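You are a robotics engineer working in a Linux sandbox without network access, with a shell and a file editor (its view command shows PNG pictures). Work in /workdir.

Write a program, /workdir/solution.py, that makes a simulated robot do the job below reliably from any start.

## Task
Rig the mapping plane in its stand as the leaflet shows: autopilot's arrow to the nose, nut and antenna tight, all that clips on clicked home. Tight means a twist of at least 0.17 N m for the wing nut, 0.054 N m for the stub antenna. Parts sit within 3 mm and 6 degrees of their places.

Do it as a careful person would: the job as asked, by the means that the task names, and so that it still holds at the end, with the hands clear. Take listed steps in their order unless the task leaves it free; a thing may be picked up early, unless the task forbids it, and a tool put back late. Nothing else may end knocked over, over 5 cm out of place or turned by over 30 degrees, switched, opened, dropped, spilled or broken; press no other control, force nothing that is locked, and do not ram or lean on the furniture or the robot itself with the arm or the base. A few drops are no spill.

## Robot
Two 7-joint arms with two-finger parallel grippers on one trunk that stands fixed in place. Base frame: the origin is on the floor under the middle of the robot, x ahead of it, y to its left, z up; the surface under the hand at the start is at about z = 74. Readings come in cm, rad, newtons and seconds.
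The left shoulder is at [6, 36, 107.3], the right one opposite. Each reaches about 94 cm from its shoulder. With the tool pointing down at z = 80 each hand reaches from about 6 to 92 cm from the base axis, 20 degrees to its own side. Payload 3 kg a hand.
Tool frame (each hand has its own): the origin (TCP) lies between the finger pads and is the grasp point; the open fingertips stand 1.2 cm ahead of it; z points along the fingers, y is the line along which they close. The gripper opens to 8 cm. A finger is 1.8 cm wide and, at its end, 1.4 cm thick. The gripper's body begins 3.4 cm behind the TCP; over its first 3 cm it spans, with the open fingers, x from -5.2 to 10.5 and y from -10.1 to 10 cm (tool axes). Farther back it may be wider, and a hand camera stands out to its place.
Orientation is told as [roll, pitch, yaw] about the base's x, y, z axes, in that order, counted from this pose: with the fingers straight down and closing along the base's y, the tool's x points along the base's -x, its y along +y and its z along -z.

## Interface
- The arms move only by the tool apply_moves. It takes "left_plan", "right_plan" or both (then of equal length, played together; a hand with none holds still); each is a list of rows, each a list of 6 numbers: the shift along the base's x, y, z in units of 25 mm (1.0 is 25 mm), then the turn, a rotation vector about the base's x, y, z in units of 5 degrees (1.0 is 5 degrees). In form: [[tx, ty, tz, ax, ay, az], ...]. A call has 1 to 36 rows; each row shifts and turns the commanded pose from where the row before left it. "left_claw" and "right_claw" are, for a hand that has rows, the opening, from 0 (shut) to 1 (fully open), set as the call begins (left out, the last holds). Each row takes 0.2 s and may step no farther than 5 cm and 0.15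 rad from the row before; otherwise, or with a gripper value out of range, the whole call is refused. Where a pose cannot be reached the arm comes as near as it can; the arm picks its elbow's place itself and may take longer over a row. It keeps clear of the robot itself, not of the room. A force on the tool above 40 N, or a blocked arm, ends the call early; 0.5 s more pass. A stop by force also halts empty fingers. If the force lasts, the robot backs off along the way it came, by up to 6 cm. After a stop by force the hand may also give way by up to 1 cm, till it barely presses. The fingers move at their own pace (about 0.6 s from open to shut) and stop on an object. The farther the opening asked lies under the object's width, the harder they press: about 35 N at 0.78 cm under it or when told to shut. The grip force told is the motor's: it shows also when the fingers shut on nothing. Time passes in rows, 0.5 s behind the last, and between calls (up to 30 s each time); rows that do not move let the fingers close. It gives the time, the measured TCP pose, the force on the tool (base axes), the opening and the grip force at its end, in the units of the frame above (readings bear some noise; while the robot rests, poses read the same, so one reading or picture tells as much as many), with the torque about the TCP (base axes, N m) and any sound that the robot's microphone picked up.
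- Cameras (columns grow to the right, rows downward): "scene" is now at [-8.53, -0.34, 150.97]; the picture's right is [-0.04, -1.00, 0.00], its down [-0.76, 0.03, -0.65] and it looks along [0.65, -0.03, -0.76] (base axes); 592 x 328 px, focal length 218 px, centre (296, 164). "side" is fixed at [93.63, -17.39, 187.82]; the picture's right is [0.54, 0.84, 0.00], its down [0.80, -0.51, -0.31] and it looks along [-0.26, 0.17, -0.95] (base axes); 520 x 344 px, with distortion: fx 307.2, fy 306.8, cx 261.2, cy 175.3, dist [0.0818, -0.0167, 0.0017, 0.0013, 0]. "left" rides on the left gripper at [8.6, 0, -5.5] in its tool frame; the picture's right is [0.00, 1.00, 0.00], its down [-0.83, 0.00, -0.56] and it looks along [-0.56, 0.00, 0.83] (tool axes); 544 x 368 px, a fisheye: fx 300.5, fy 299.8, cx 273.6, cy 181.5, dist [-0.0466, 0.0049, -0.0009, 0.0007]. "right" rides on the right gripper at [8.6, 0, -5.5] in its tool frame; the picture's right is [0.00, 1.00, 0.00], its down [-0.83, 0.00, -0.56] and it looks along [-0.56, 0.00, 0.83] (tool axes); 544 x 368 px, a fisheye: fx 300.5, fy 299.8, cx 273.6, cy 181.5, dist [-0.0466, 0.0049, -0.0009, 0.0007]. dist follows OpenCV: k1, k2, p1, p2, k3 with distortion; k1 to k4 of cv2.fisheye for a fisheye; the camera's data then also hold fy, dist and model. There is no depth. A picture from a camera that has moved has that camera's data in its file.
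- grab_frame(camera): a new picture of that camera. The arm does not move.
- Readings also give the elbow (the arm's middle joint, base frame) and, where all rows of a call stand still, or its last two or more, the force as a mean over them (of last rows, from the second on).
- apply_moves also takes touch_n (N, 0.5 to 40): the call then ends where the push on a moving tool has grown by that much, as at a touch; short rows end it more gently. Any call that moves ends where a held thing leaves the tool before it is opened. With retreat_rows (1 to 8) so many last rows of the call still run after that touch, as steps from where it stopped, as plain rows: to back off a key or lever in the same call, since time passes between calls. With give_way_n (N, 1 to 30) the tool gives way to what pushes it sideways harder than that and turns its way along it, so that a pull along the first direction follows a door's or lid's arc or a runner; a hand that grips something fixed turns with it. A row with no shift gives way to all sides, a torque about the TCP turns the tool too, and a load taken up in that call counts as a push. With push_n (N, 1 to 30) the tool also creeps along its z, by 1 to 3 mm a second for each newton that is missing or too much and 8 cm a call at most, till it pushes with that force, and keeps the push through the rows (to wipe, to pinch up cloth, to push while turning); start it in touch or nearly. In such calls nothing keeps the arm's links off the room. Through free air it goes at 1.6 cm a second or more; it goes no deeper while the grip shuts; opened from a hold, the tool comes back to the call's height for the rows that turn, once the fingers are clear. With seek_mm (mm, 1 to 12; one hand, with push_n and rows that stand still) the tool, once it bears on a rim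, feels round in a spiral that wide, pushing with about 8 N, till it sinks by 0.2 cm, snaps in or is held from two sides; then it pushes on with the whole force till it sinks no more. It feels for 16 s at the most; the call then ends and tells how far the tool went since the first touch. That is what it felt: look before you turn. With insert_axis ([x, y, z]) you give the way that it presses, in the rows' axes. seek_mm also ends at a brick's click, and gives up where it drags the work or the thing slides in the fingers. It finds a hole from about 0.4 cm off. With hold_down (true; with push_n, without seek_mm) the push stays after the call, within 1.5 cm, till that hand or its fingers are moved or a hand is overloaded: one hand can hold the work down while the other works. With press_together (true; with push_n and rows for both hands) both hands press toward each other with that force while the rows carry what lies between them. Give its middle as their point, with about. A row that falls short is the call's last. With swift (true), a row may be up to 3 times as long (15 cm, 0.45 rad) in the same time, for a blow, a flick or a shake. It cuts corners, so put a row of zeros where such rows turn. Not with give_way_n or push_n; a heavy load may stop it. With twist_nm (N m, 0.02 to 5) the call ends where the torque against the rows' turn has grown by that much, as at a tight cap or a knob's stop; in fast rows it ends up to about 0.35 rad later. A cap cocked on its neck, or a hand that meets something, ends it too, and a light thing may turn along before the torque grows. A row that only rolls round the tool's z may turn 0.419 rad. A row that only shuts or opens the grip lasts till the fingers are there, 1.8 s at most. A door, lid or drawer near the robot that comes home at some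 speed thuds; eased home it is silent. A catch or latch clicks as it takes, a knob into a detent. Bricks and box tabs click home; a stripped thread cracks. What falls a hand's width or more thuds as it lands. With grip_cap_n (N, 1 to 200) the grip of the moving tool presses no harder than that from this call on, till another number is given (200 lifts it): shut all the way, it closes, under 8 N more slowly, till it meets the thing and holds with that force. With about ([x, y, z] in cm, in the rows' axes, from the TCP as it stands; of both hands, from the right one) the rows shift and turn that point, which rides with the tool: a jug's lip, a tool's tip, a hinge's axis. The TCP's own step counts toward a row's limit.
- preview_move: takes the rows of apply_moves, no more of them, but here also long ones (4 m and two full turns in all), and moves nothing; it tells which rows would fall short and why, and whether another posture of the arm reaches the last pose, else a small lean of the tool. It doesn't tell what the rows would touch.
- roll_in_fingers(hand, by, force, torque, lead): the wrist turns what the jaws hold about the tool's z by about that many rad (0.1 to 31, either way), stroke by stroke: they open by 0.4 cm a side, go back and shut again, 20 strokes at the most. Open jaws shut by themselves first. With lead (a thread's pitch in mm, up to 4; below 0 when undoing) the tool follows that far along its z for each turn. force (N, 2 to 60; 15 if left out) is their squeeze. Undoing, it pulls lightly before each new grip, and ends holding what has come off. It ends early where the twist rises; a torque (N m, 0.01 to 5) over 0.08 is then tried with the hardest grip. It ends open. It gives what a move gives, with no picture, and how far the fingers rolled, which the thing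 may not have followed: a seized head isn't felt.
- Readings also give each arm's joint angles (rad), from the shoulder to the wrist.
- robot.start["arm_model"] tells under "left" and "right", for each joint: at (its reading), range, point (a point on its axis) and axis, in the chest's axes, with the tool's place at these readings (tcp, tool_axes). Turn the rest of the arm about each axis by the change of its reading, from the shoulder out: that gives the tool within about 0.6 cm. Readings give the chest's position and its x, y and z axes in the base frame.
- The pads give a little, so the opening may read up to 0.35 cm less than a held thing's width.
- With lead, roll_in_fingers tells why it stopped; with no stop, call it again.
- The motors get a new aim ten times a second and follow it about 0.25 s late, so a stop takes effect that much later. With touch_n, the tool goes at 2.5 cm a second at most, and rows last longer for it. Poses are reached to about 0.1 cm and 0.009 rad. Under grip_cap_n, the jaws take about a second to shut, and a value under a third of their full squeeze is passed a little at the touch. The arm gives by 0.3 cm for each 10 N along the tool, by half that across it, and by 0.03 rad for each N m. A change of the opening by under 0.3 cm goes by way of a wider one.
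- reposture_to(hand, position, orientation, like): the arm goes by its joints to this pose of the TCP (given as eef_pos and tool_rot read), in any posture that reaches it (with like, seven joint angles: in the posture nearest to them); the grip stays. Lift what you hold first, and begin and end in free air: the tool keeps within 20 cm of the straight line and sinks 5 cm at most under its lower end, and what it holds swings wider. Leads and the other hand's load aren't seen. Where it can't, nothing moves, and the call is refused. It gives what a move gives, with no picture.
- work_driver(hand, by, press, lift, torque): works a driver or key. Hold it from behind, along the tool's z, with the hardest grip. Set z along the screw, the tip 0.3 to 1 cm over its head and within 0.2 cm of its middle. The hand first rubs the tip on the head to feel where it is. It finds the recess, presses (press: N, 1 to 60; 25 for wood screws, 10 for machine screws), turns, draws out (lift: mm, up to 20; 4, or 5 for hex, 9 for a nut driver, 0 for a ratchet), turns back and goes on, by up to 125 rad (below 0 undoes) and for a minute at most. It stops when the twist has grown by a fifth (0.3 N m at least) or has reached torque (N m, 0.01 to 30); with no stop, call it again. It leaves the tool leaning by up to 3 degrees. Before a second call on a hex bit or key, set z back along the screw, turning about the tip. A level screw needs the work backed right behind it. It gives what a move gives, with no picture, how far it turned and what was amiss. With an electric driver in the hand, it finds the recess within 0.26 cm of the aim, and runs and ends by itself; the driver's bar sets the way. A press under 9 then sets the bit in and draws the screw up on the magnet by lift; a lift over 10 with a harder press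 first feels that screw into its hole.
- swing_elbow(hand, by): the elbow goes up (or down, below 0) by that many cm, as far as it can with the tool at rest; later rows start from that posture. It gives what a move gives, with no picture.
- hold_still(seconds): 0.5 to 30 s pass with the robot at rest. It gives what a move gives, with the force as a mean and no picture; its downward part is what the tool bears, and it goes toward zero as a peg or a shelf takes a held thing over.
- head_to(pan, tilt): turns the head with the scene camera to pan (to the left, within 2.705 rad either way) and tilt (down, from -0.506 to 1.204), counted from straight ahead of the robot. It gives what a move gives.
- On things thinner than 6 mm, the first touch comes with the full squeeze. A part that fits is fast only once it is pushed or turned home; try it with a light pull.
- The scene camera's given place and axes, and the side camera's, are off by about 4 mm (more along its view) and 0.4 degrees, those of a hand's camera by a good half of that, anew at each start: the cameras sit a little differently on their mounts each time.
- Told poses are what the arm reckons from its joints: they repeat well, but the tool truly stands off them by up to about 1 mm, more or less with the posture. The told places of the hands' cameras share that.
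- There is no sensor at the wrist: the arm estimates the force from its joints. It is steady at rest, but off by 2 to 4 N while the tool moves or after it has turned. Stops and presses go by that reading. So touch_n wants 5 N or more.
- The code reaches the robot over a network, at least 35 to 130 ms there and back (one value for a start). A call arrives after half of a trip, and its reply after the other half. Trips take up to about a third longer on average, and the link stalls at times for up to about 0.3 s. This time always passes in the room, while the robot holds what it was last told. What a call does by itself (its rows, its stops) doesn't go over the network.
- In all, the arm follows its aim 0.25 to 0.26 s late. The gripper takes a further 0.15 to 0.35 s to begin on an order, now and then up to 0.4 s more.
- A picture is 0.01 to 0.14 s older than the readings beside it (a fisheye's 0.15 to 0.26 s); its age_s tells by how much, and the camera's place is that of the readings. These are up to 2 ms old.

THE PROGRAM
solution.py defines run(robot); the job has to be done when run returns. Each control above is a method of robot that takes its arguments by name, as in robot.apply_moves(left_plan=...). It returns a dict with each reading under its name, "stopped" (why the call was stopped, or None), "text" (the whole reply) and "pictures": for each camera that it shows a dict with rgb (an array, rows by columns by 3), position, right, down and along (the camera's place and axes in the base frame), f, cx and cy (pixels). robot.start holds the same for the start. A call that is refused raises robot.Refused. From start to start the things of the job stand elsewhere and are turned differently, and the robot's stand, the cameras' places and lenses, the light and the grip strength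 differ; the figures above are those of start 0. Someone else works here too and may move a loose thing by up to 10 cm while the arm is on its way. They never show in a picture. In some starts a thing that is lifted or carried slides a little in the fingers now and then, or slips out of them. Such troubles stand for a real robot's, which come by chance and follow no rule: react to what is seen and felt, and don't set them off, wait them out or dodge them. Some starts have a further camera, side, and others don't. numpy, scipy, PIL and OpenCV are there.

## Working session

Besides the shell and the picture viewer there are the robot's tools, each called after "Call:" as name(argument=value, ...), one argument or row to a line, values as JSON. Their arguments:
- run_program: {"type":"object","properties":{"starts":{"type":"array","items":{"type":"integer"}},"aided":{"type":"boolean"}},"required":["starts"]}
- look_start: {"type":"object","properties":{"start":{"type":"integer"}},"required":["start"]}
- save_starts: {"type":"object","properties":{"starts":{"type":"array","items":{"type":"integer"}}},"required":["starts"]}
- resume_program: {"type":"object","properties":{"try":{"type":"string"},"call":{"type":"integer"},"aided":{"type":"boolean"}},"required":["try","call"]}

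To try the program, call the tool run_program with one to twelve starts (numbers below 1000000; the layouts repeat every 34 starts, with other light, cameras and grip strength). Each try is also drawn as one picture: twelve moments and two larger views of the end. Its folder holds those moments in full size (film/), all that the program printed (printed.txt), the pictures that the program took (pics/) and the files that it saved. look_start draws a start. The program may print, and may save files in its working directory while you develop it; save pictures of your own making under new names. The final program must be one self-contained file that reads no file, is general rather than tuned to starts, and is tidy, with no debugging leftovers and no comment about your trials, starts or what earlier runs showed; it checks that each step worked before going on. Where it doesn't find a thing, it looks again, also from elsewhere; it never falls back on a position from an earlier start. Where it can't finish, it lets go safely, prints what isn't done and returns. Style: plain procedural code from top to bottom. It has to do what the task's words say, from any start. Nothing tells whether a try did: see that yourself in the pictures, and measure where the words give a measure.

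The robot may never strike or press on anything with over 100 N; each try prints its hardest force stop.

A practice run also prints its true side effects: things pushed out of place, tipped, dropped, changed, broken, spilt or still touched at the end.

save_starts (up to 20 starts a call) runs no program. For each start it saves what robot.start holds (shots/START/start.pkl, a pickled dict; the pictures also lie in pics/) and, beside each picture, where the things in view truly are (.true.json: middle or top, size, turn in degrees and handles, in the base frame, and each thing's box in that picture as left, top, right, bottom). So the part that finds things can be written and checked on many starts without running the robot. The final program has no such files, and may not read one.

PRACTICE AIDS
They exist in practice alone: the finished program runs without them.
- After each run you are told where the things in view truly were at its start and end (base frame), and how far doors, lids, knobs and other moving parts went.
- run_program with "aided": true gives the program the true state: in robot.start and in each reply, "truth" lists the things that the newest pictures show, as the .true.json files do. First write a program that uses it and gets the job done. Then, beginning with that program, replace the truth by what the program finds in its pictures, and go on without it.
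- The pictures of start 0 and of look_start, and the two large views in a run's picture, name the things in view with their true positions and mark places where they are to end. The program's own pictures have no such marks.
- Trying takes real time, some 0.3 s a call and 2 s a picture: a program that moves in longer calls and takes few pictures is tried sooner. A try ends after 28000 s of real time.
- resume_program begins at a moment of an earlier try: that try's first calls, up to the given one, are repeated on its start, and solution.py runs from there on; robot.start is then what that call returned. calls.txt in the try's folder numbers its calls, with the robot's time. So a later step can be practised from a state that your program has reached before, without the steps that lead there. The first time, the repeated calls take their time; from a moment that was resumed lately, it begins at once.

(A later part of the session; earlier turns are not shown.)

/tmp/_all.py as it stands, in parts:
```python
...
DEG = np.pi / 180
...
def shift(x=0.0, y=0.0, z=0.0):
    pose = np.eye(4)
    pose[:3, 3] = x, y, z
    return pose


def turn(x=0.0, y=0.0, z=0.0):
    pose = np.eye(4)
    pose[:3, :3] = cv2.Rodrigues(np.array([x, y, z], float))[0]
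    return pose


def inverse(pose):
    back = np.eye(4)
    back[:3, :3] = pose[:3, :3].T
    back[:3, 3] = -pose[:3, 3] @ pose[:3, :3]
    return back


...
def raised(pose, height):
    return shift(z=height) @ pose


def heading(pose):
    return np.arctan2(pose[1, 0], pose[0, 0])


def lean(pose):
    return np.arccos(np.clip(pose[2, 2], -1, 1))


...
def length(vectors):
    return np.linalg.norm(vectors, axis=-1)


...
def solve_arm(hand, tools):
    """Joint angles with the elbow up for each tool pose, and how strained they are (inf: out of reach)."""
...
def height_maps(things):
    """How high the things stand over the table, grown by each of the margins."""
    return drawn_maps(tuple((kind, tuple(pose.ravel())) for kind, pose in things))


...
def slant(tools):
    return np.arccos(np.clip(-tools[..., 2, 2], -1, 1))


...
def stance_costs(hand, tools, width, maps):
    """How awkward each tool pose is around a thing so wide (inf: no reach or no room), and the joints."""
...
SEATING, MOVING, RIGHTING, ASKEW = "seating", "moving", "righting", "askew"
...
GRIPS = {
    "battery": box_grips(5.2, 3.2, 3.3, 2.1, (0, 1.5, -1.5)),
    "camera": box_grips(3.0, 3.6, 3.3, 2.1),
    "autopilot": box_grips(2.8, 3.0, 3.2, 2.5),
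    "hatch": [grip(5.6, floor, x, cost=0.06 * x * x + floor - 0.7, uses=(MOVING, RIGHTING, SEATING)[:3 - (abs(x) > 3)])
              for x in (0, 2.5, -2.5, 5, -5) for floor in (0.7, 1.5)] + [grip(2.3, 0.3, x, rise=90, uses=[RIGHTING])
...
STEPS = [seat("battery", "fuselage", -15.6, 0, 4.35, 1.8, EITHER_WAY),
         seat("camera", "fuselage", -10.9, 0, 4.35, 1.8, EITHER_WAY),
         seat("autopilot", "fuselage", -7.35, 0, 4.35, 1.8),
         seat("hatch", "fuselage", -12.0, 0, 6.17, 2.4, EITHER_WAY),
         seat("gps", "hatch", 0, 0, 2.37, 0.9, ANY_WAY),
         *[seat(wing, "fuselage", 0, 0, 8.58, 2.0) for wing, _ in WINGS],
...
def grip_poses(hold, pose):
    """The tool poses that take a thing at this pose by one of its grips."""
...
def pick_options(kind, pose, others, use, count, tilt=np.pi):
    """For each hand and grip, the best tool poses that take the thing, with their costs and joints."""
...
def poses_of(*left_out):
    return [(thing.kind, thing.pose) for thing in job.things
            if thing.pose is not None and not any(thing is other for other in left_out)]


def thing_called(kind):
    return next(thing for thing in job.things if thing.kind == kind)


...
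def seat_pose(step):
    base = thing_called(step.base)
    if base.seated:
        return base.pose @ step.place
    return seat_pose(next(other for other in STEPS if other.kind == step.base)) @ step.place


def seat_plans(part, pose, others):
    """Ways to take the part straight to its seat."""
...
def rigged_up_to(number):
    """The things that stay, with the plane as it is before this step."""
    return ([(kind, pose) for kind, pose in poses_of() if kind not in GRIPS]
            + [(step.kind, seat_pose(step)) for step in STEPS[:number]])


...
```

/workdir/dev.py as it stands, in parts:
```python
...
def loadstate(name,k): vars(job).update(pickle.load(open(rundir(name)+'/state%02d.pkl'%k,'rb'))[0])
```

```bash
cd /workdir && cat src/80_handle.py src/90_run.py
```

```text
# ---------------------------------------------------------------- handling

def approach(part, tool, opening, over):
    """Come down over a part in two stages, fitting it anew at each; tool is in the part's frame."""
    travel(job.hand, raised(part.pose @ tool, 12), opening)
    views = [take_view(job.hand)]
    there = refit(part, views, (12, 6, 3))
    if there:
        glide(job.hand, [raised(part.pose @ tool, over + 4), raised(part.pose @ tool, over)], pace=2.1, rest=1)
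        views.append(take_view(job.hand))
        there = refit(part, views, (8, 4, 3))
    gone = [part] * (not there) + [other for view in views for other in strayed(view) if not other.doubted]
    for other in gone:
        other.doubted = True
        lose(other)
    if gone:
        raise Trouble(f"the {gone[0].kind} is not where it was")


def roomy_opening(tool, width, others, spares):
    """The first opening, so much wider than the part, at which the fingers have the most room."""
    def leeway(spare):
        fingers = carry(tool, finger_points(width + spare))
        return (margins_kept(fingers, height_maps(others)[:2]) * (fingers[:, 2].min() > job.table + 0.05)
                + 0.5 * (spare == spares[-1]))

    return width + max(spares, key=leeway)


def take_hold(part, plan):
    hand, hold = plan.hand, plan.hold
    note("pick", part.kind, hand, "cost", plan.cost, hold.point, "w", hold.width, "ASKEW" * (ASKEW in hold.uses), "tilt", slant(part.pose @ plan.tool) / DEG, "to", plan.goal[:3, 3], "lean", lean(part.pose) / DEG, lean(plan.goal) / DEG)  # DEV
    work_with(hand)
    top = carry(part.pose, MODELS[part.kind].corners)[:, 2].max()
    over = np.clip(top - carry(part.pose @ plan.tool, PAD_CORNERS)[:, 2].min() + 0.8, 2.5, 4.8)
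    approach(part, plan.tool, roomy_opening(part.pose @ plan.tool, hold.width, poses_of(part), (2.0, 1.4, 0.9, 0.5)), over)
    tool = part.pose @ plan.tool
    move(hand, [tool], pace=0.45, touch_n=10)
    if length(tool_pose(hand)[:3, 3] - tool[:3, 3]) > 0.35:
        lose(part)
        raise Trouble(f"the fingers did not get around the {part.kind}")
    move(hand, [], rest=2, opening=0)
    tool, width = tool_pose(hand), job.now[hand + "_gripper_width"]
    held = inverse(tool) @ part.pose
    held = shift(y=-carry(held, hold.point)[1]) @ held
    lose(part)
    if not max((hold.width - 0.7) * (ASKEW not in hold.uses), 0.15) < width < hold.width + 0.35:
        raise Trouble(f"the fingers did not close on the {part.kind}")
    job.load = Record(part=part, hold=hold, held=held, width=width, origin=tool @ held)
    job.heard = ""


def pick_up(part, plan):
    take_hold(part, plan)
    if part.kind.endswith("wing"):
        for hidden in job.things:
            if hidden.pose is None and hidden.kind in GRIPS:
                hidden.last_seen = part.last_seen
    glide(job.hand, [raised(job.aim[job.hand], 0.6), raised(job.aim[job.hand], 3)], pace=1.3)
    job.load.width = job.now[job.hand + "_gripper_width"]
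    check_load()


def check_load():
    if job.now[job.hand + "_gripper_width"] < 0.15:
        raise Trouble(f"the {job.load.part.kind} slipped out")


def release(spares=(0.8,)):
    """Open the fingers and draw them up off the part."""
    hand = job.hand
    opening = roomy_opening(job.aim[hand], job.load.width, poses_of(), spares)
    job.load.part.pose, job.load = tool_pose(hand) @ job.load.held, None
    move(hand, [], rest=2, opening=opening, grip_cap_n=200)
    glide(hand, [raised(job.aim[hand], 1), raised(job.aim[hand], 7)], pace=2.1, rest=1)


def set_down(goal):
    """Stand the held part on the table. If the hand cannot level it, it rocks onto its foot in a light grip."""
    hand, part = job.hand, job.load.part
    unsure = ASKEW in job.load.hold.uses or not is_upright(job.load.origin)
    tool = goal @ inverse(job.load.held)
    travel(hand, raised(tool, 10))
    unsure |= not refit_load([take_view(hand)])
    pose, corners = tool @ job.load.held, MODELS[part.kind].corners
    for share in (1, 0.5, 0):
        goal = nudged(pose, np.r_[0, 0, 0, share * turn_between(pose, at_rest(part.kind, pose))], tool[:3, 3])
        goal = raised(goal, job.table - carry(goal, corners)[:, 2].min())
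        if stance_costs(hand, [raised(goal, 0.15) @ inverse(job.load.held)], job.load.width,
                        height_maps(poses_of()))[0][0] < np.inf:
            break
    tool, flat = goal @ inverse(job.load.held), raised(at_rest(part.kind, goal), job.table)
    note("set down", "share", share, "leaning", length(turn_between(goal, flat)) / DEG, "unsure", unsure)  # DEV
    glide(hand, [raised(tool, 4)], pace=2.1)
    if not move(hand, [raised(tool, 0.6)], pace=0.4, touch_n=8):
        move(hand, [raised(tool, -0.8)], pace=0.15, touch_n=6)
    check_load()
    if length(turn_between(goal, flat)) > 4 * DEG:
        move(hand, [], rest=2, opening=0, grip_cap_n=3)
        rocked = (flat @ inverse(job.load.held) - tool)[:3, 3]
        move(hand, [shift(*rocked) @ job.aim[hand]], pace=0.05, rest=1)
    release((2.4, 1.6, 0.8))
    part.pose = flat
    if not refit(part, [take_view(hand)], (12, 6, 3)):
        lose(part)
    elif unsure:
        examine(part)


def put_back():
    """Set the held part down on bare table, or else where it came from."""
    load = job.load
    option = Record(hand=job.hand, hold=load.hold, tools=(load.origin @ inverse(load.held))[None], costs=np.zeros(1),
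                    joints=joints_now(job.hand)[None])
    places = free_places(load.part, at_rest(load.part.kind, load.origin), 9)
    plan = best_onward(load.part, carry_plans(load.origin, [option], [(raised(goal, 0.2), cost) for goal, cost in places],
                                              poses_of()))
    set_down(plan.goal if plan else load.origin)


def let_go():
    """Get the working hand empty and up in the air, without letting anything fall."""
    hand = job.hand
    for _ in range(3):
        if job.load and job.now[hand + "_gripper_width"] >= 0.15:
            with contextlib.suppress(Trouble):
                put_back()
    if job.load:
        job.load.part.last_seen, job.load = tool_pose(hand)[:3, 3], None
    move(hand, [], rest=2, opening=max(job.now[hand + "_gripper_width"] + 0.6, job.opening[hand]), grip_cap_n=200)
    move(hand, [raised(job.aim[hand], max(job.table + 16 - job.aim[hand][2, 3], 2))], pace=2.0)


def slide(part, plan):
    note("slide", part.kind, plan.hand, plan.way, "tilt", slant(part.pose @ plan.tool) / DEG)  # DEV
    work_with(plan.hand)
    approach(part, plan.tool, 0, 3.0)
    tool = part.pose @ plan.tool
    glide(plan.hand, [raised(tool, 0.6)], pace=1.0)
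    move(plan.hand, [raised(tool, -0.5)], pace=0.12, touch_n=6)
    move(plan.hand, [shift(*plan.way) @ job.aim[plan.hand]], pace=0.35, push_n=7, insert_axis=[0, 0, -1])
    part.pose = shift(*(job.aim[plan.hand] - tool)[:2, 3]) @ part.pose
    glide(plan.hand, [raised(job.aim[plan.hand], 12)], pace=2.5)
    move(plan.hand, [], rest=2, opening=WIDEST)
    score, part.pose = settle([take_view(plan.hand)], part.kind, part.pose, poses_of(part))
    note("slid", score)  # DEV
    if score < 0.5:
        lose(part)


# ---------------------------------------------------------------- seating

def lookout(step, tool):
    """A pose high over the seat from which the camera sees much of the base, past the held part."""
    base, hand = thing_called(step.base), job.hand
    points = carry(base.pose, MODELS[base.kind].edge_points[::3])
    points = points[length(points - seat_pose(step)[:3, 3]) < 9]
    offsets = np.vstack([box((0, -5), (0, 5, -5, 10, -10), [0]) @ tool[:3, :3].T, (-3, 0, 0)])
    tools = [shift(x, y, step.depth + 7) @ tool for x, y, _ in offsets]
    maps, model = height_maps(poses_of()), MODELS[step.kind]
    costs = stance_costs(hand, tools, job.load.width, maps)[0] + 0.06 * length(offsets)
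    costs += 9 * (margins_kept(placed(tools, carry(job.load.held, model.skin[model.skin_picks])), maps[3:]) == 0)
    for k, pose in enumerate(tools):
        view = changed(job.last_view, tool=pose, pose=pose @ job.mount[hand], fingers=finger_poses(job.load.width),
                       load=[(step.kind, pose @ job.load.held)])
        costs[k] -= np.log(in_sight(view, points, near_to(poses_of(), step.kind, seat_pose(step))).sum() + 5)
    return tools[costs.argmin()]


def lower_in(step, goal):
    """Lower the held part toward the goal till it bears."""
    hand = job.hand
    tool, foot = goal @ inverse(job.load.held), job.load.held[:3, 3]
    above = raised(tool, step.depth + 0.55)
    glide(hand, [raised(above, 0.7), above], pace=0.6, rest=1)
    miss = np.r_[carry(above, foot) - carry(tool_pose(hand), foot), turn_between(tool_pose(hand), above)]
    note("miss", miss[:3], miss[3:] / DEG)  # DEV
    tool = nudged(tool, 0.7 * miss, carry(tool, foot))
    move(hand, [raised(tool, step.depth + 0.25)], pace=0.2)
    note("above", carry(tool_pose(hand), foot) - goal[:3, 3])  # DEV
    move(hand, [raised(tool, (seat_pose(step) - goal)[2, 3] - 0.6)], pace=0.14, touch_n=6)
    check_load()
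    note("touch", carry(tool_pose(hand), foot) - seat_pose(step)[:3, 3])  # DEV


def has_entered(step, goal):
    """Whether the held part has sunk far enough: home, onto its thread, or at a lean over both pins."""
    height = (tool_pose(job.hand) @ job.load.held - seat_pose(step))[2, 3]
    return "snap" in job.heard or height < (0.7 if step.kind in TWIST else min(0.25 + 9 * max(lean(goal) - 0.03, 0), 1.3))


def bring_in(step, goal):
    """Bring the held part over its seat, measure both, and lower it in."""
    hand, base = job.hand, thing_called(step.base)
    place = inverse(base.pose) @ goal
    travel(hand, lookout(step, goal @ inverse(job.load.held)))
    views = []

    def measure(reaches):
        views.append(take_view(hand))
        seen = refit_load(views)
        refit(base, views, reaches)
        held = job.load.held
        tool = base.pose @ place @ inverse(held)
        room = stance_costs(hand, [shift(-0.3, 0, 0.3) @ tool, tool], job.load.width, height_maps(poses_of()))[0].min() < np.inf
        if not seen or not room or step.kind in TWIST and max(length(held[:2, 3]), 4 * length(held[:2, 2])) > 0.25:
            raise Trouble(f"the {step.kind} has slid in the fingers")
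        return tool

    tool = measure((10, 5, 3))
    for offset in (0, 0, 0.15, -0.15):
        over = max(job.aim[hand][2, 3] - tool[2, 3] - 2, step.depth + 2.2)
        glide(hand, [raised(tool, over), raised(tool, step.depth + 2.2)], pace=2.1, rest=1)
        tool = measure((6, 4, 3))
        job.heard = ""
        lower_in(step, shift(offset) @ base.pose @ place)
        if not has_entered(step, goal):
            move(hand, [], rest=4, push_n=10, seek_mm=3, insert_axis=[0, 0, -1])
            check_load()
            note("seek", (tool_pose(hand) @ job.load.held - seat_pose(step))[:3, 3])  # DEV
        if has_entered(step, goal):
            return
        glide(hand, [raised(job.aim[hand], step.depth + 1)], pace=0.6)
        views.clear()
    raise Trouble(f"the {step.kind} does not go in")


def press_home(step):
    """Press the held part into its seat. A clip must be heard to click, or else hold against a light pull."""
    hand, start = job.hand, job.aim[job.hand]
    for depth in (0.65, 0.95):
        move(hand, [raised(start, -depth)], pace=0.15, rest=1)
        move(hand, [start])
        if step.kind not in CLIPS or "snap" in job.heard:
            return
    if not move(hand, [raised(start, 0.9)], pace=0.1, touch_n=9):
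        raise Trouble(f"the {step.kind} did not click home")
    move(hand, [raised(start, -0.65), start], pace=0.15)


def screw_down(step):
    """Run the held part down its thread, then turn on in a firm grip till the pads slip on it.

    It is tight when, after that, the twist asked for is there before it turns.
    """
    hand, start = job.hand, job.aim[job.hand]
    start = raised(start, seat_pose(step)[2, 3] + job.load.hold.floor + 1.25 - start[2, 3])
    snug = False
    for _ in range(9):
        reply = call("roll_in_fingers", hand=hand, by=31, force=22, torque=1.25 * TWIST[step.kind], lead=0.8)
        job.aim[hand] = tool_pose(hand)
        firm = "twist" in (reply["stopped"] or "")
        if firm and snug and abs(float(re.search(r"rolled: (\S+)", reply["text"])[1])) < 0.5:
            return
        snug = firm
        wrist = SIDE[hand] * (joints_now(hand)[6] - job.arms[hand].ranges[6].mean())
        square = start @ turn(z=turn_between(start, job.aim[hand]) @ start[:3, 2] + snug * np.clip(wrist - 0.6, -2, 0))
        glide(hand, [square], pace=0.2, rest=1)
        if snug:
            move(hand, [], rest=7, opening=0, grip_cap_n=30)
            check_load()
            move(hand, [square @ turn(z=angle * DEG) for angle in range(5, 71, 5)])
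            move(hand, [], rest=2, opening=job.load.width + 1.0, grip_cap_n=200)
    raise Trouble(f"the {step.kind} does not get tight")


def is_in_place(step, pose, slack=0.45):
    """Whether the part lies at its seat, as nearly as the pictures can tell."""
    model, home = MODELS[step.kind], seat_pose(step)
    angle = min(length(turn_between(home @ alike, pose)) for alike in step.turns) if len(step.turns) < 3 else lean(pose)
    return length(carry(pose, model.middle) - carry(home, model.middle)) < slack and angle < 8 * DEG


def sits_right(step, part):
    """Look at a part that was put in; when in doubt, look again from other sides."""
    base, hand = thing_called(step.base), job.hand
    alike = min(step.turns, key=lambda alike: length(turn_between(seat_pose(step) @ alike, part.pose)))
    views = [take_view(hand)]
    for spread in ([0.1, 0.1, 0.3, 0.05, 0.05, 0.05], [0.3, 0.3, 0.6, 0.12, 0.12, 0.1]):
        part.pose = seat_pose(step) @ alike
        refit(base, views, (6, 4, 3))
        part.pose = seat_pose(step) @ alike
        others = near_to(poses_of(part), part.kind, part.pose)
        fits = [fit_pose(views, part.kind, raised(part.pose, up), spread, others, (10, 6, 3)) for up in (0, 0.8)]
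        scores = [agreement(views, part.kind, fit, others) - handicap for fit, handicap in zip(fits, (0, 0.08))]
        seen = fits[np.argmax(scores)]
        note("sits", (inverse(part.pose) @ seen)[:3, 3], turn_between(part.pose, seen) / DEG, scores, job.heard)  # DEV
        if max(scores) > 0.35 and is_in_place(step, seen):
            return True
        if len(views) == 1:
            views += look_around(middle_of(part), 13.0, 17, 3)
    part.pose = seen
    if max(scores) < 0.35:
        lose(part)
    return False


def put_in(step, part, plan):
    """Take the part to its seat, make it fast and make sure of it."""
    if is_in_place(step, part.pose):
        take_hold(part, plan)
    else:
        pick_up(part, plan)
        bring_in(step, plan.goal)
    if step.kind in TWIST:
        try:
            screw_down(step)
        finally:
            release()
    else:
        if lean(plan.goal) < 5 * DEG:
            press_home(step)
        release()
    if not sits_right(step, part):
        raise Trouble(f"the {part.kind} does not sit right")
    part.seated = True


# ---------------------------------------------------------------- the job

def move_aside(part):
    """Take one step toward having the part upright and easy to get at; tells whether there was one."""
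    part.moves += 1
    part, plan = clearing_plan(part) or (part, None)
    if hasattr(plan, "way"):
        slide(part, plan)
    elif plan:
        pick_up(part, plan)
        set_down(plan.goal)
    return plan is not None


def part_for(number):
    """The part for this step; of two alike, the one farther left goes to the left wing."""
    alike = [thing for thing in job.things if thing.kind == STEPS[number].kind and not thing.seated]
    alike.sort(key=lambda thing: np.inf if thing.pose is None else -thing.pose[1, 3])
    for later, thing in enumerate(alike):
        thing.step = number + later
    return alike[0]


def advance(number):
    """Do the next thing that this step needs; tells whether its part is now seated."""
    for thing in job.things:
        if thing.pose is None and thing.last_seen is not None:
            search(thing)
    part = part_for(number)
    if part.pose is None:
        uncover(part)
        return False
    for other in loose_parts():
        if other is not part and other.moves < 6 and would_be_shut_in(other, number) and move_aside(other):
            return False
    plans = seat_plans(part, part.pose, poses_of(part))
    if plans:
        put_in(STEPS[number], part, plans[0])
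    elif not move_aside(part):
        lose(part)
        raise Trouble(f"there is no way to get at the {part.kind}")
    return part.seated


def rig(number):
    """Carry out one step of the leaflet, trying again where something goes wrong."""
    troubles = []
    for _ in range(30):
        try:
            if advance(number):
                return
        except Trouble as trouble:
            note("TROUBLE", trouble)  # DEV
            troubles.append(str(trouble))
            let_go()
            if len(troubles) > 9:
                break
    raise Hopeless(troubles[-1] if troubles else f"the {STEPS[number].kind} cannot be brought to its seat")


def begin(robot):
    job.robot, job.now = robot, dict(robot.start)
    chest = shift(*job.now["chest position"])
    chest[:3, :3] = np.transpose(job.now["chest axes"])
    for hand in HANDS:
        arm = {name: np.array(values, float) for name, values in job.now["arm_model"][hand].items()}
        tool = shift(*arm["tcp"])
        tool[:3, :3] = Rotation.from_matrix(arm["tool_axes"].T).as_matrix()
        job.arms[hand] = Record(chest=chest, tool=tool, at=arm["at"], ranges=arm["range"], points=arm["point"],
                                axes=arm["axis"] / length(arm["axis"])[:, None])
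        job.aim[hand], job.opening[hand] = tool_pose(hand), WIDEST
    survey()


def run(robot):
    done = 0
    try:
        begin(robot)
        for number in range(len(STEPS)):
            rig(number)
            done += 1
        print("The plane is rigged.")
    except (Trouble, Hopeless) as reason:
        print(f"Stopped: {reason}. Not done:", ", ".join(step.kind for step in STEPS[done:]))
    with contextlib.suppress(Trouble):
        park(job.hand)
```

```bash
cd /workdir && cat dbg1.py dbg3.py dev.py ed.py; ls runs | tail -15; cat sim.py
```

```text
from sim import *
def setup(s):
    W=WW[s]
    job.things=[new_thing(*w) for w in W]; job.top=np.zeros(MAP_SIZE,bool); F=W[0][1]
    a,b=map_cells(np.array([[F[0,3]-30,F[1,3]-66],[F[0,3]+45,F[1,3]+66]])); job.top[a[0]:a[1],b[0]:b[1]]=1
    for n in {t.step for t in loose_parts()}: part_for(n)
    return F
if __name__=='__main__':
  for s in sorted(WW):
    F=setup(s); out=[]
    for p in loose_parts():
        c=pick_cost(p.kind,p.pose,rigged_up_to(0))
        if c>3:
            L=inverse(F)@p.pose
            out.append('%s %.1f (%.1f,%.1f,%.0f°)'%(p.kind,c,L[0,3],L[1,3],heading(L)/DEG))
    print(s,F[:2,3].round(),out,flush=True)
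from dbg1 import *
for s in (27,18):
  F=setup(s); step=STEPS[15]; home=seat_pose(step); maps=height_maps(rigged_up_to(15)); print(s,inverse(F)@thing_called('leaflet').pose)
  for hand,hold in (('left',GRIPS['tailplane'][3]),('right',GRIPS['tailplane'][4])):
    P=shift(50,30,74)
    tools=inverse(P)@grip_poses(hold,P)
    print([int(slant(t)/DEG+.5) for t in tools if carry(t,BODY_POINTS)[:,2].min()>.3])
    for L in (5,7,9,11,13):
        angle=L*DEG; leaning = resting('tailplane', SAME, (-np.sin(angle), 0, -np.cos(angle))); leaning[:2,3]=0
        T=home@leaning@tools
        j,s=solve_arm(hand,T); c,_=stance_costs(hand,T,5,maps)
        print(hand,L,[(int(np.round(np.degrees(np.arcsin(t[1,2])))),int(np.sign(t[1,0])),round(float(x),1),round(float(y),1)) for t,x,y in zip(tools,s,c) if x<np.inf])
import os
os.environ['OPENBLAS_NUM_THREADS']='1'
import glob,pickle,re,sys,time,numpy as np,cv2
from meas import stack,frame,gam
np.set_printoptions(precision=3,suppress=True,linewidth=170)
def source(upto='99'):
    return ''.join(open(f).read() for f in sorted(glob.glob('/workdir/src/*.py')) if os.path.basename(f)[:2]<=upto)
open('/tmp/_all.py','w').write(source()); exec(compile(source(),'/tmp/_all.py','exec'))
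def tool_of(st,h):
    T=np.eye(4); T[:3,:3]=Rotation.from_euler('xyz',st[h+'_tool_rot']).as_matrix()@np.diag([-1.,1,-1]); T[:3,3]=st[h+'_eef_pos']; return T
def mkview(c,mount=None):
    h=c['hand']; T=tool_of(c['state'],h)
    v=Record(image=c['rgb'],tool=T,pose=T@(MOUNT if mount is None else mount[h]),lens=[float(x) for x in (c['f'],c['fy'],c['cx'],c['cy'],*c['dist'])],fingers=finger_poses(c['state'][h+'_gripper_width']),hand=h,state=c['state'],tag=c.get('tag'),load=[])
    v.table=table_colour(v.image)
    return v
def loadviews(path,mount=None): return [mkview(c,mount) for c in pickle.load(open(glob.glob(f'/workdir/runs/{path}*/shots.pkl')[0],'rb'))]
def overlay(view,items,size=400,others=(),box=None,g=0.7,pad=12):
    cs=[c for c in (edge_cues(view,k,p,others,3) for k,p in items) if c]
    if not cs and box is None: return np.zeros((10,10,3),np.uint8)
    if box is None:
        px=np.vstack([c.pixels for c in cs]); x0,y0=np.maximum(px.min(0)-pad,0).astype(int); x1,y1=np.minimum(px.max(0)+pad,[544,368]).astype(int)
    else: x0,y0,x1,y1=box
    sc=size/max(x1-x0,(y1-y0)); im=cv2.resize(gam(view.image[y0:y1,x0:x1],g),None,fx=sc,fy=sc,interpolation=cv2.INTER_CUBIC)
    for c in cs:
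        ok=(c.strength*(abs(c.offsets)<1)).max(1)>.3
        for p,o in zip(c.pixels,ok):
            x,y=np.round((p-[x0,y0]+.5)*sc-.5).astype(int)
            if 0<=y<im.shape[0]-1 and 0<=x<im.shape[1]-1: im[y:y+1+(sc>1.3),x:x+1+(sc>1.3)]=(0,255,0) if o else (255,0,255)
    return im
KIND={'autopilot':'autopilot','bay hatch':'hatch','gps puck':'gps','green-banded wing':'green wing','red-banded wing':'red wing','mapping camera':'camera','motor pod':'pod','plane battery':'battery','stub antenna':'antenna','tail fin':'fin','tailplane':'tailplane','wing clamp':'clamp','wing nut':'nut','wing servo':'servo','winglet':'winglet'}
def true_things(s):
    from tr import truth
    out=[]
    for t in truth(s%34):
        k=KIND[t['name']]; p=frame(*t['centre'],t['yaw']+90)@shift(*-MODELS[k].middle)
        if t['tilt']==0: p[2,3]=t['foot_top_z'][0]
        out.append((k,p,t['tilt']))
    return out
def note(*a): print(*a)
def rundir(name): return sorted(glob.glob(f'/workdir/runs/{name}*') if '_' not in name else glob.glob(f'/workdir/runs/{name}'))[0]
def runviews(name):
    d=rundir(name); out={}
    with open(d+'/views.pkl','rb') as f:
        while True:
            try: v=Record(**pickle.load(f))
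            except EOFError: break
            out[v.number]=v
    S=sorted(glob.glob(d+'/state*.pkl')); mount=pickle.load(open(S[0],'rb'))[0]['mount'] if S else {h:MOUNT for h in HANDS}
    job.mount=mount
    class L(dict):
        def __getitem__(s,k):
            v=dict.__getitem__(s,k)
            if v.image is None: v.image=np.ascontiguousarray(cv2.imread(d+'/v%03d.png'%k)[:,:,::-1]); v.pose=v.tool@mount[v.hand]
            return v
    return L(out)
def loadstate(name,k): vars(job).update(pickle.load(open(rundir(name)+'/state%02d.pkl'%k,'rb'))[0])
"""rep(file, name, text): replace a top-level function; sub(file, old, new): replace a unique string"""
import glob,re
def path(f): return glob.glob(f'/workdir/src/{f}*.py')[0]
def rep(new):
    new=new.strip('\n'); fn=re.match(r'def (\w+)',new).group(1)
    for p in sorted(glob.glob('/workdir/src/*.py')):
        t=open(p).read(); m=re.search(r'^def '+fn+r'\(',t,re.M)
        if m:
            b=t.find('\n\n\n',m.start()); b=len(t.rstrip('\n')) if b<0 else b
            open(p,'w').write(t[:m.start()]+new+t[b:]); return
    raise KeyError(fn)
def drop(fn):
    for p in sorted(glob.glob('/workdir/src/*.py')):
        t=open(p).read(); m=re.search(r'^def '+fn+r'\(',t,re.M)
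        if m:
            b=t.find('\n\n\n',m.start())
            open(p,'w').write(t[:m.start()]+t[b+3:] if b>=0 else t[:m.start()].rstrip('\n')+'\n'); return
    raise KeyError(fn)
def sub(old,new,n=1):
    hits=[p for p in sorted(glob.glob('/workdir/src/*.py')) if old in open(p).read()]
    assert sum(open(p).read().count(old) for p in hits)==n or (n==0 and hits),(old,hits,sum(open(p).read().count(old) for p in hits))
    for p in hits:
        t=open(p).read(); open(p,'w').write(t.replace(old,new))
010_start59
010_start68
010_start93
011_start17
011_start18
011_start2
011_start20
011_start27
011_start3
011_start34
011_start51
011_start52
011_start59
011_start61
011_start68
from dev import *
import dev
st=pickle.load(open('shots/0/start.pkl','rb')); dev.survey=lambda:0; begin(Record(start=st)); WW=pickle.load(open('worlds.pkl','rb'))
def pick(part,plan):
    job.load=Record(part=part,plan=plan,tilt=slant(part.pose@plan.tool)/DEG,cost=0); job.hand=plan.hand
def down(goal): l=job.load; print(f'[{l.part.kind} t{l.tilt:.0f}'+(' ASKEW %.1f'%l.plan.hold.cost+str(l.plan.hold.ways[0].round(1))+' f%.1f'%l.plan.hold.floor)*(ASKEW in l.plan.hold.uses)+']',end=' '); l.part.pose=goal; job.load=None
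def put(step,part,plan):
    pick(part,plan); goal=plan.goal
    l=job.load; l.part.pose=seat_pose(step); l.part.seated=True; job.load=None
    if l.plan.cost>4.5 or lean(goal)>.02: print(f'{l.part.kind}({l.plan.cost:.1f} t{l.tilt:.0f} L{lean(goal)/DEG:.0f})',end=' ')
def sl(part,plan): print(f'[SLIDE {part.kind} {length(plan.way):.0f} t{slant(part.pose@plan.tool)/DEG:.0f}]',end=' '); part.pose=shift(*plan.way)@part.pose
dev.pick_up,dev.set_down,dev.put_in,dev.slide=pick,down,put,sl
def play(W):
    job.things=[new_thing(*w) for w in W]; job.top=np.zeros(MAP_SIZE,bool); F=W[0][1]
    a,b=map_cells(np.array([[F[0,3]-25.5,F[1,3]-70],[F[0,3]+47,F[1,3]+70]])); job.top[a[0]:a[1],b[0]:b[1]]=1
    for n in {t.step for t in loose_parts()}: part_for(n)
    for n,step in enumerate(STEPS):
        if not any(t.kind==step.kind for t in loose_parts()): job.things.append(new_thing(step.kind,seat_pose(step))); job.things[-1].seated=True; continue
        try:
            for i in range(14):
                if advance(n): break
            else: raise Trouble('loop')
        except Trouble as e:
            p=part_for(n); print('!!FAIL',step.kind,e,middle_of(p).round(),end=' '); p.pose=seat_pose(step); p.seated=True
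if __name__=='__main__':
  for s in map(int,sys.argv[1:]):
    if s in WW: t=time.time(); print(s,end=': '); play(WW[s]); print('%.0fs'%(time.time()-t),flush=True)
```

```bash
cd /workdir && for s in 17 18 27 20 51 52 61; do echo == $s; grep -E "^(pick|TROUBLE|survey)" runs/011_start$s/log.txt | head -5 | cut -c1-220; done
```

```text
== 17
survey {'rest': [0.7, 0.17, 0.1], 'clamp': [0.53, 0.09, 0.08]}
pick fin right cost -1.64 [1.30 0.00 7.05] w 0.60  tilt 0.11 to [79.94 -52.19 74.00] lean 0.18 0.00
pick winglet right cost -2.35 [0.50 0.00 3.05] w 0.50  tilt 0.08 to [55.61 -47.96 74.00] lean 0.23 0.00
pick tailplane right cost 15.80 [0.22 1.70 1.00] w 5.10  tilt 41.00 to [86.56 -0.06 82.74] lean 0.48 9.08
TROUBLE the tailplane has slid in the fingers
== 18
survey {'rest': [0.78, 0.56, 0.14], 'clamp': [0.56, 0.08, 0.05]}
pick antenna left cost -0.13 [0.00 0.00 4.95] w 1.10  tilt 8.00 to [68.00 56.00 74.00] lean 0.05 0.00
pick tailplane right cost 1.45 [0.00 -1.00 1.00] w 5.00  tilt 16.01 to [80.02 -56.04 74.00] lean 0.48 0.00
pick tailplane right cost -0.27 [0.00 0.00 1.00] w 5.00  tilt 0.27 to [80.02 -56.04 74.00] lean 0.28 0.00
pick tailplane right cost -0.27 [0.00 0.00 1.00] w 5.00  tilt 0.26 to [80.02 -56.04 74.00] lean 0.26 0.00
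== 27
survey {'rest': [0.77, 0.08, 0.07]}
pick red wing right cost 0.05 [-0.60 -9.20 2.25] w 2.30  tilt 1.30 to [83.71 -52.13 74.00] lean 4.58 0.00
pick tailplane right cost 14.32 [0.22 1.70 1.00] w 5.10  tilt 41.00 to [86.45 0.00 82.69] lean 0.18 8.81
TROUBLE the tailplane has slid in the fingers
pick tailplane right cost 14.69 [0.22 1.70 1.00] w 5.10  tilt 36.00 to [86.47 0.18 82.84] lean 0.15 10.81
== 20
survey {'servo': [0.74, 0.51, 0.1]}
pick tailplane right cost 9.67 [0.22 1.70 1.00] w 5.10  tilt 36.00 to [86.44 -5.10 82.17] lean 0.12 3.95
TROUBLE the tailplane has slid in the fingers
pick tailplane right cost 10.70 [0.22 1.70 1.00] w 5.10  tilt 36.00 to [86.38 -4.84 82.22] lean 0.15 3.93
TROUBLE the tailplane is not where it was
== 51
survey {'leaflet': [0.86, 0.16], 'rest': [0.67, 0.14, 0.1], 'clamp': [0.5, 0.08, 0.07]}
pick fin right cost -1.63 [1.30 0.00 7.05] w 0.60  tilt 0.26 to [79.94 -52.19 74.00] lean 0.26 0.00
TROUBLE stopped in row 10 (right hand): the held thing left the tool; the commanded pose is now the measured one
pick fin right cost -2.12 [0.70 0.00 5.45] w 0.60  tilt 0.15 to [80.03 -51.80 74.00] lean 0.16 0.00
TROUBLE the winglet is not where it was
== 52
survey {'clamp': [0.58, 0.08, 0.06]}
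pick antenna left cost -0.14 [0.00 0.00 4.95] w 1.10  tilt 8.00 to [56.00 32.00 74.00] lean 0.09 0.00
pick tailplane right cost 13.09 [0.00 -1.00 1.00] w 5.00  tilt 30.00 to [86.48 0.05 83.34] lean 0.15 16.09
TROUBLE the tailplane has slid in the fingers
pick tailplane right cost 12.88 [0.00 -1.00 1.00] w 5.00  tilt 30.00 to [86.47 0.16 83.36] lean 0.08 16.09
== 61
survey {'rest': [0.75, 0.32, 0.15]}
pick red wing right cost 0.05 [-0.60 -9.20 2.25] w 2.30  tilt 1.17 to [83.69 -52.07 74.00] lean 4.36 0.00
pick tailplane right cost 13.15 [0.00 -1.00 1.00] w 5.00  tilt 30.00 to [86.56 0.10 83.30] lean 0.23 16.11
TROUBLE the tailplane has slid in the fingers
pick tailplane right cost 13.02 [0.00 -1.00 1.00] w 5.00  tilt 30.00 to [86.48 0.07 83.30] lean 0.43 16.11
```

```bash
cd /workdir && cat > dbg6.py <<'EOF'
from dev import *
for s in (18,17,27):
  loadstate('011_start%d'%s,15)
  F=thing_called('fuselage').pose; step=STEPS[15]; home=seat_pose(step); maps=height_maps(rigged_up_to(15)); print(s,F[:3,3],heading(F)/DEG,(inverse(F)@thing_called('leaflet').pose)[:3,3],heading(thing_called('leaflet').pose)/DEG)
  for hand,hold in (('left',GRIPS['tailplane'][3]),('right',GRIPS['tailplane'][4]),('right',GRIPS['tailplane'][2])):
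    P=shift(50,30,74)
    tools=inverse(P)@grip_poses(hold,P)
    for L in (7,9,11,13,15):
        angle=L*DEG; leaning = raised(home, 5 * angle) @ turn(y=-angle)
        T=leaning@tools
        j,s=solve_arm(hand,T); c,_=stance_costs(hand,T,5,maps)
        print(hand,L,[(int(np.round(np.degrees(np.arcsin(t[1,2])))),int(np.sign(t[1,0])),round(float(x),1),round(float(y),1)) for t,x,y in zip(tools,s,c) if x<np.inf])
EOF
timeout 300 python dbg6.py
```

```text
18 [70.522  0.019 73.991] 0.09583783086447033 [24.869 -4.362  0.513] -3.072203506411735
left 7 [(-51, 1, 1.5, inf), (-51, -1, 1.5, inf)]
left 9 [(-43, 1, 1.2, inf), (-51, 1, 1.3, inf), (-43, -1, 1.2, inf), (-51, -1, 1.3, inf)]
left 11 [(-34, 1, 1.1, 2.4), (-39, 1, 1.0, 2.3), (-43, 1, 1.0, inf), (-51, 1, 1.1, inf), (-34, -1, 1.3, 2.6), (-39, -1, 1.0, inf), (-43, -1, 1.0, inf), (-51, -1, 1.1, inf)]
left 13 [(-29, 1, 1.1, 2.4), (-34, 1, 0.8, inf), (-39, 1, 0.8, inf), (-43, 1, 0.8, inf), (-51, 1, 1.0, inf), (-29, -1, 1.6, 2.9), (-34, -1, 0.9, inf), (-39, -1, 0.8, inf), (-43, -1, 0.8, inf), (-51, -1, 1.0, inf)]
left 15 [(-29, 1, 0.7, inf), (-34, 1, 0.6, inf), (-39, 1, 0.7, inf), (-43, 1, 0.8, inf), (-51, 1, 1.0, inf), (-29, -1, 1.1, inf), (-34, -1, 0.6, inf), (-39, -1, 0.7, inf), (-43, -1, 0.8, inf), (-51, -1, 1.0, inf)]
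right 7 [(51, 1, 1.5, inf), (51, -1, 1.5, inf)]
right 9 [(43, 1, 1.2, inf), (51, 1, 1.3, inf), (43, -1, 1.2, inf), (51, -1, 1.3, inf)]
right 11 [(34, 1, 1.3, 2.6), (39, 1, 1.0, inf), (43, 1, 1.0, inf), (51, 1, 1.1, inf), (34, -1, 1.1, 2.5), (39, -1, 1.0, inf), (43, -1, 1.0, inf), (51, -1, 1.1, inf)]
right 13 [(29, 1, 1.6, 2.7), (34, 1, 0.9, inf), (39, 1, 0.8, inf), (43, 1, 0.9, inf), (51, 1, 1.0, inf), (29, -1, 1.1, 2.1), (34, -1, 0.8, inf), (39, -1, 0.8, inf), (43, -1, 0.9, inf), (51, -1, 1.0, inf)]
right 15 [(29, 1, 1.1, inf), (34, 1, 0.6, inf), (39, 1, 0.7, inf), (43, 1, 0.8, inf), (51, 1, 1.0, inf), (29, -1, 0.7, inf), (34, -1, 0.6, inf), (39, -1, 0.7, inf), (43, -1, 0.8, inf), (51, -1, 1.0, inf)]
right 7 []
right 9 []
right 11 []
right 13 []
right 15 []
17 [70.546 -0.071 73.981] 0.03279553206281124 [25.908 -1.574  0.442] -0.6206309782798852
left 7 [(-51, 1, 1.5, inf), (-51, -1, 1.5, inf)]
left 9 [(-43, 1, 1.2, inf), (-51, 1, 1.3, inf), (-43, -1, 1.2, inf), (-51, -1, 1.3, inf)]
left 11 [(-34, 1, 1.1, 2.4), (-39, 1, 1.0, inf), (-43, 1, 1.0, inf), (-51, 1, 1.1, inf), (-34, -1, 1.3, 2.6), (-39, -1, 1.0, inf), (-43, -1, 1.0, inf), (-51, -1, 1.1, inf)]
left 13 [(-29, 1, 1.1, 2.1), (-34, 1, 0.8, inf), (-39, 1, 0.8, inf), (-43, 1, 0.8, inf), (-51, 1, 1.0, inf), (-29, -1, 1.6, 2.6), (-34, -1, 0.9, inf), (-39, -1, 0.8, inf), (-43, -1, 0.8, inf), (-51, -1, 1.0, inf)]
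left 15 [(-29, 1, 0.7, inf), (-34, 1, 0.6, inf), (-39, 1, 0.7, inf), (-43, 1, 0.8, inf), (-51, 1, 1.0, inf), (-29, -1, 1.1, inf), (-34, -1, 0.6, inf), (-39, -1, 0.7, inf), (-43, -1, 0.8, inf), (-51, -1, 1.0, inf)]
right 7 [(51, 1, 1.5, inf), (51, -1, 1.5, inf)]
right 9 [(39, 1, 1.3, inf), (43, 1, 1.2, inf), (51, 1, 1.2, inf), (39, -1, 1.3, inf), (43, -1, 1.2, inf), (51, -1, 1.2, inf)]
right 11 [(34, 1, 1.2, 2.6), (39, 1, 1.0, inf), (43, 1, 1.0, inf), (51, 1, 1.1, inf), (34, -1, 1.1, 2.4), (39, -1, 1.0, inf), (43, -1, 1.0, inf), (51, -1, 1.1, inf)]
right 13 [(29, 1, 1.5, 2.6), (34, 1, 0.8, inf), (39, 1, 0.8, inf), (43, 1, 0.8, inf), (51, 1, 1.0, inf), (29, -1, 1.0, 2.0), (34, -1, 0.8, inf), (39, -1, 0.8, inf), (43, -1, 0.8, inf), (51, -1, 1.0, inf)]
right 15 [(29, 1, 1.1, inf), (34, 1, 0.6, inf), (39, 1, 0.7, inf), (43, 1, 0.8, inf), (51, 1, 1.0, inf), (29, -1, 0.7, inf), (34, -1, 0.6, inf), (39, -1, 0.7, inf), (43, -1, 0.8, inf), (51, -1, 1.0, inf)]
right 7 []
right 9 []
right 11 []
right 13 []
right 15 []
27 [70.409 -0.016 74.004] 0.047168052973619534 [25.28  -1.832  0.465] -2.224043300044743
left 7 [(-51, 1, 1.4, inf), (-51, -1, 1.4, inf)]
left 9 [(-39, 1, 1.2, inf), (-43, 1, 1.1, inf), (-51, 1, 1.2, inf), (-39, -1, 1.3, inf), (-43, -1, 1.1, inf), (-51, -1, 1.2, inf)]
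left 11 [(-34, 1, 1.0, 2.4), (-39, 1, 0.9, inf), (-43, 1, 0.9, inf), (-51, 1, 1.1, inf), (-34, -1, 1.2, 2.5), (-39, -1, 0.9, inf), (-43, -1, 0.9, inf), (-51, -1, 1.1, inf)]
left 13 [(-29, 1, 1.0, 2.0), (-34, 1, 0.8, inf), (-39, 1, 0.7, inf), (-43, 1, 0.8, inf), (-51, 1, 1.0, inf), (-29, -1, 1.5, 2.5), (-34, -1, 0.8, inf), (-39, -1, 0.7, inf), (-43, -1, 0.8, inf), (-51, -1, 1.0, inf)]
left 15 [(-23, 1, 1.1, 2.4), (-29, 1, 0.7, 1.7), (-34, 1, 0.6, inf), (-39, 1, 0.6, inf), (-43, 1, 0.7, inf), (-51, 1, 0.9, inf), (-29, -1, 1.0, 2.1), (-34, -1, 0.6, inf), (-39, -1, 0.6, inf), (-43, -1, 0.7, inf), (-51, -1, 0.9, inf)]
right 7 [(51, 1, 1.4, inf), (51, -1, 1.4, inf)]
right 9 [(39, 1, 1.3, inf), (43, 1, 1.1, inf), (51, 1, 1.2, inf), (39, -1, 1.2, inf), (43, -1, 1.1, inf), (51, -1, 1.2, inf)]
right 11 [(34, 1, 1.2, 2.5), (39, 1, 0.9, inf), (43, 1, 0.9, inf), (51, 1, 1.1, inf), (34, -1, 1.0, 2.4), (39, -1, 0.9, inf), (43, -1, 0.9, inf), (51, -1, 1.1, inf)]
right 13 [(29, 1, 1.5, 2.8), (34, 1, 0.8, inf), (39, 1, 0.7, inf), (43, 1, 0.8, inf), (51, 1, 1.0, inf), (29, -1, 1.0, 2.3), (34, -1, 0.8, inf), (39, -1, 0.7, inf), (43, -1, 0.8, inf), (51, -1, 1.0, inf)]
right 15 [(29, 1, 1.0, 2.1), (34, 1, 0.6, inf), (39, 1, 0.6, inf), (43, 1, 0.7, inf), (51, 1, 0.9, inf), (23, -1, 1.1, 2.4), (29, -1, 0.7, 1.7), (34, -1, 0.6, inf), (39, -1, 0.6, inf), (43, -1, 0.7, inf), (51, -1, 0.9, inf)]
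right 7 []
right 9 []
right 11 []
right 13 []
right 15 []
```

```bash
cd /workdir && cat > dbg6.py <<'EOF'
from dev import *
loadstate('011_start18',15)
F=thing_called('fuselage').pose; step=STEPS[15]; home=seat_pose(step)
part=thing_called('tailplane')
print([(k,p[:3,3].round(1)) for k,p in poses_of() if length(p[:2,3]-home[:2,3])<25])
for name,others in (('rigged',rigged_up_to(15)),('now',poses_of(part))):
  for yaw in range(0,360,30):
    P=shift(80,-56,74)@turn(z=yaw*DEG)
    o=pick_options('tailplane',P,others,SEATING,32,step.tilt)
    pl=seat_plans(part,P,others)
    print(name,yaw,[(x.hand,x.hold.point[1],int(slant(x.tools).max()/DEG+.5)) for x in o if x.hold.cost>2],pl and (pl[0].cost,lean(pl[0].goal)/DEG))
EOF
timeout 300 python dbg6.py; grep -v "^  #\|^  view" runs/011_start18/log.txt | head -40 | cut -c1-200
```

```text
[('fuselage', array([70.5,  0. , 74. ])), ('stand', array([70.5,  0. , 74. ])), ('leaflet', array([95.4, -4.3, 74.5])), ('tailplane', array([ 88.8, -21.8,  74. ])), ('winglet', array([ 81.4, -15.9,  74. ])), ('antenna', array([66.4, -9.6, 74. ])), ('nut', array([77.5, 13. , 74. ]))]
rigged 0 [('right', np.float64(1.7), 41), ('right', np.float64(-1.7), 41)] (np.float64(15.265750233545816), np.float64(10.963331941411464))
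rigged 30 [('right', np.float64(1.7), 41), ('right', np.float64(-1.7), 41)] []
rigged 60 [('right', np.float64(1.7), 41), ('right', np.float64(-1.7), 24)] []
rigged 90 [('right', np.float64(1.7), 24), ('right', np.float64(-1.7), 30)] []
rigged 120 [('right', np.float64(1.7), 30), ('right', np.float64(-1.7), 41)] []
rigged 150 [('right', np.float64(1.7), 41), ('right', np.float64(-1.7), 41)] []
rigged 180 [('right', np.float64(-1.7), 41), ('right', np.float64(1.7), 41)] (np.float64(15.880193299597098), np.float64(10.963331941411464))
rigged 210 [('right', np.float64(-1.7), 41), ('right', np.float64(1.7), 41)] (np.float64(15.516420158066179), np.float64(10.963331941411464))
rigged 240 [('right', np.float64(-1.7), 24), ('right', np.float64(1.7), 41)] (np.float64(15.940399012679887), np.float64(10.963331941411464))
rigged 270 [('right', np.float64(-1.7), 30), ('right', np.float64(1.7), 24)] []
rigged 300 [('right', np.float64(-1.7), 41), ('right', np.float64(1.7), 30)] (np.float64(15.328103592822448), np.float64(12.96331055755175))
rigged 330 [('right', np.float64(-1.7), 41), ('right', np.float64(1.7), 41)] (np.float64(15.308837238335396), np.float64(10.963331941411464))
now 0 [] []
now 30 [] []
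now 60 [] []
now 90 [('right', np.float64(1.7), 24), ('right', np.float64(-1.7), 30)] []
now 120 [('right', np.float64(1.7), 30), ('right', np.float64(-1.7), 41)] []
now 150 [] []
now 180 [] []
now 210 [] []
now 240 [('right', np.float64(-1.7), 24), ('right', np.float64(1.7), 24)] []
now 270 [('right', np.float64(-1.7), 30), ('right', np.float64(1.7), 24)] []
now 300 [('right', np.float64(-1.7), 41), ('right', np.float64(1.7), 24)] []
now 330 [('right', np.float64(-1.7), 41), ('right', np.float64(1.7), 41)] (np.float64(14.908837238335396), np.float64(10.963331941411464))
survey {'rest': [0.78, 0.56, 0.14], 'clamp': [0.56, 0.08, 0.05]}
==== step 15 tailplane call 18 cpu 8 real 56
pick antenna left cost -0.13 [0.00 0.00 4.95] w 1.10  tilt 8.00 to [68.00 56.00 74.00] lean 0.05 0.00
refit antenna [-0.12 0.06 -0.00] [0.01 -0.00 -0.10] 0.84 seen 1.00
refit antenna [0.02 -0.02 -0.04] [0.06 0.02 -0.73] 0.85 seen 1.00
in hand antenna wide [-0.02 0.01 0.03] [-0.64 -0.27 -0.06] 0.88 tight [-0.00 0.01 0.02] [-0.43 -0.40 -0.06] 0.87
set down share 1 leaning 0.00 unsure True
refit antenna [0.03 0.11 -0.00] [-0.06 0.07 -0.11] 0.86 seen 1.00
examined antenna 0.88 [68.08 56.12 76.97] up [0.00 0.00 1.00] ((0.88 0) (0.88 0) (0.87 0) (0.87 0) (0.06 96) (0.06 96) (0.05 96) (0.05 96) (0.05 96) (0.05 96) (0.05 96) (0.05 96))
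slide tailplane right [-4.60 -4.60 0.00] tilt 19.91
joints off [0.58 -0.08 -0.47 -0.02 -0.34 0.06 0.32]
refit tailplane [-0.03 0.08 -0.01] [0.02 0.04 -0.10] 0.83 seen 1.00
refit tailplane [-0.01 -0.02 -0.13] [-0.00 0.30 -0.02] 0.55 seen 1.00
mended [-0.17 -0.11 -0.66] [-0.02 -0.54 0.05]
slid 0.78
pick tailplane right cost 1.45 [0.00 -1.00 1.00] w 5.00  tilt 16.01 to [80.02 -56.04 74.00] lean 0.48 0.00
refit tailplane [-0.05 0.13 0.03] [0.06 0.00 -0.01] 0.98 seen 0.89
refit tailplane [-0.02 0.01 -0.01] [0.14 -0.04 -0.12] 0.98 seen 0.99
in hand tailplane wide [0.03 -0.03 -0.07] [-0.38 0.08 0.00] 0.81 tight [0.01 -0.03 -0.07] [-0.19 0.04 -0.05] 0.81
set down share 1 leaning 0.00 unsure True
refit tailplane [0.07 -0.12 0.07] [0.01 -0.17 -0.22] 0.98 seen 0.95
examined tailplane 0.76 [79.96 -56.12 74.39] up [-0.00 0.00 1.00] ((0.76 0) (0.23 0) (0.01 0) (0.01 0))
pick tailplane right cost -0.27 [0.00 0.00 1.00] w 5.00  tilt 0.27 to [80.02 -56.04 74.00] lean 0.28 0.00
refit tailplane [0.03 -0.04 -0.03] [0.03 -0.05 -0.09] 0.98 seen 0.97
refit tailplane [-0.03 0.02 -0.12] [0.05 -0.11 -0.04] 0.96 seen 0.97
in hand tailplane wide [-0.01 -0.03 -0.08] [0.22 -0.12 -0.04] 0.86 tight [-0.00 -0.04 -0.08] [0.04 -0.10 -0.03] 0.86
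set down share 1 leaning 0.00 unsure True
refit tailplane [0.07 -0.11 -0.02] [0.07 -0.09 -0.43] 0.98 seen 0.98
examined tailplane 0.74 [80.03 -56.08 74.41] up [-0.00 -0.00 1.00] ((0.74 0) (0.22 0) (0.01 0) (0.01 0))
pick tailplane right cost -0.27 [0.00 0.00 1.00] w 5.00  tilt 0.26 to [80.02 -56.04 74.00] lean 0.26 0.00
refit tailplane [0.08 -0.06 0.01] [0.04 -0.08 -0.04] 0.98 seen 0.98
refit tailplane [-0.03 0.02 -0.11] [0.06 -0.09 0.02] 0.96 seen 0.98
mended [-0.01 0.02 0.28] [0.27 0.25 0.02]
in hand tailplane wide [0.01 -0.04 -0.03] [-0.07 -0.12 -0.05] 0.85 tight [0.00 -0.04 -0.03] [-0.02 -0.12 -0.05] 0.85
set down share 1 leaning 0.00 unsure True
refit tailplane [0.09 -0.03 0.01] [0.08 -0.11 0.00] 0.98 seen 0.98
examined tailplane 0.74 [80.05 -56.00 74.42] up [-0.00 0.00 1.00] ((0.74 0) (0.22 0) (0.02 0) (0.01 0))
pick tailplane right cost -0.27 [0.00 0.00 1.00] w 5.00  tilt 0.17 to [80.02 -56.04 74.00] lean 0.18 0.00
refit tailplane [0.08 -0.00 0.01] [0.04 -0.09 0.03] 0.98 seen 0.98
refit tailplane [-0.04 -0.02 -0.10] [0.03 -0.05 -0.06] 0.96 seen 0.97
```

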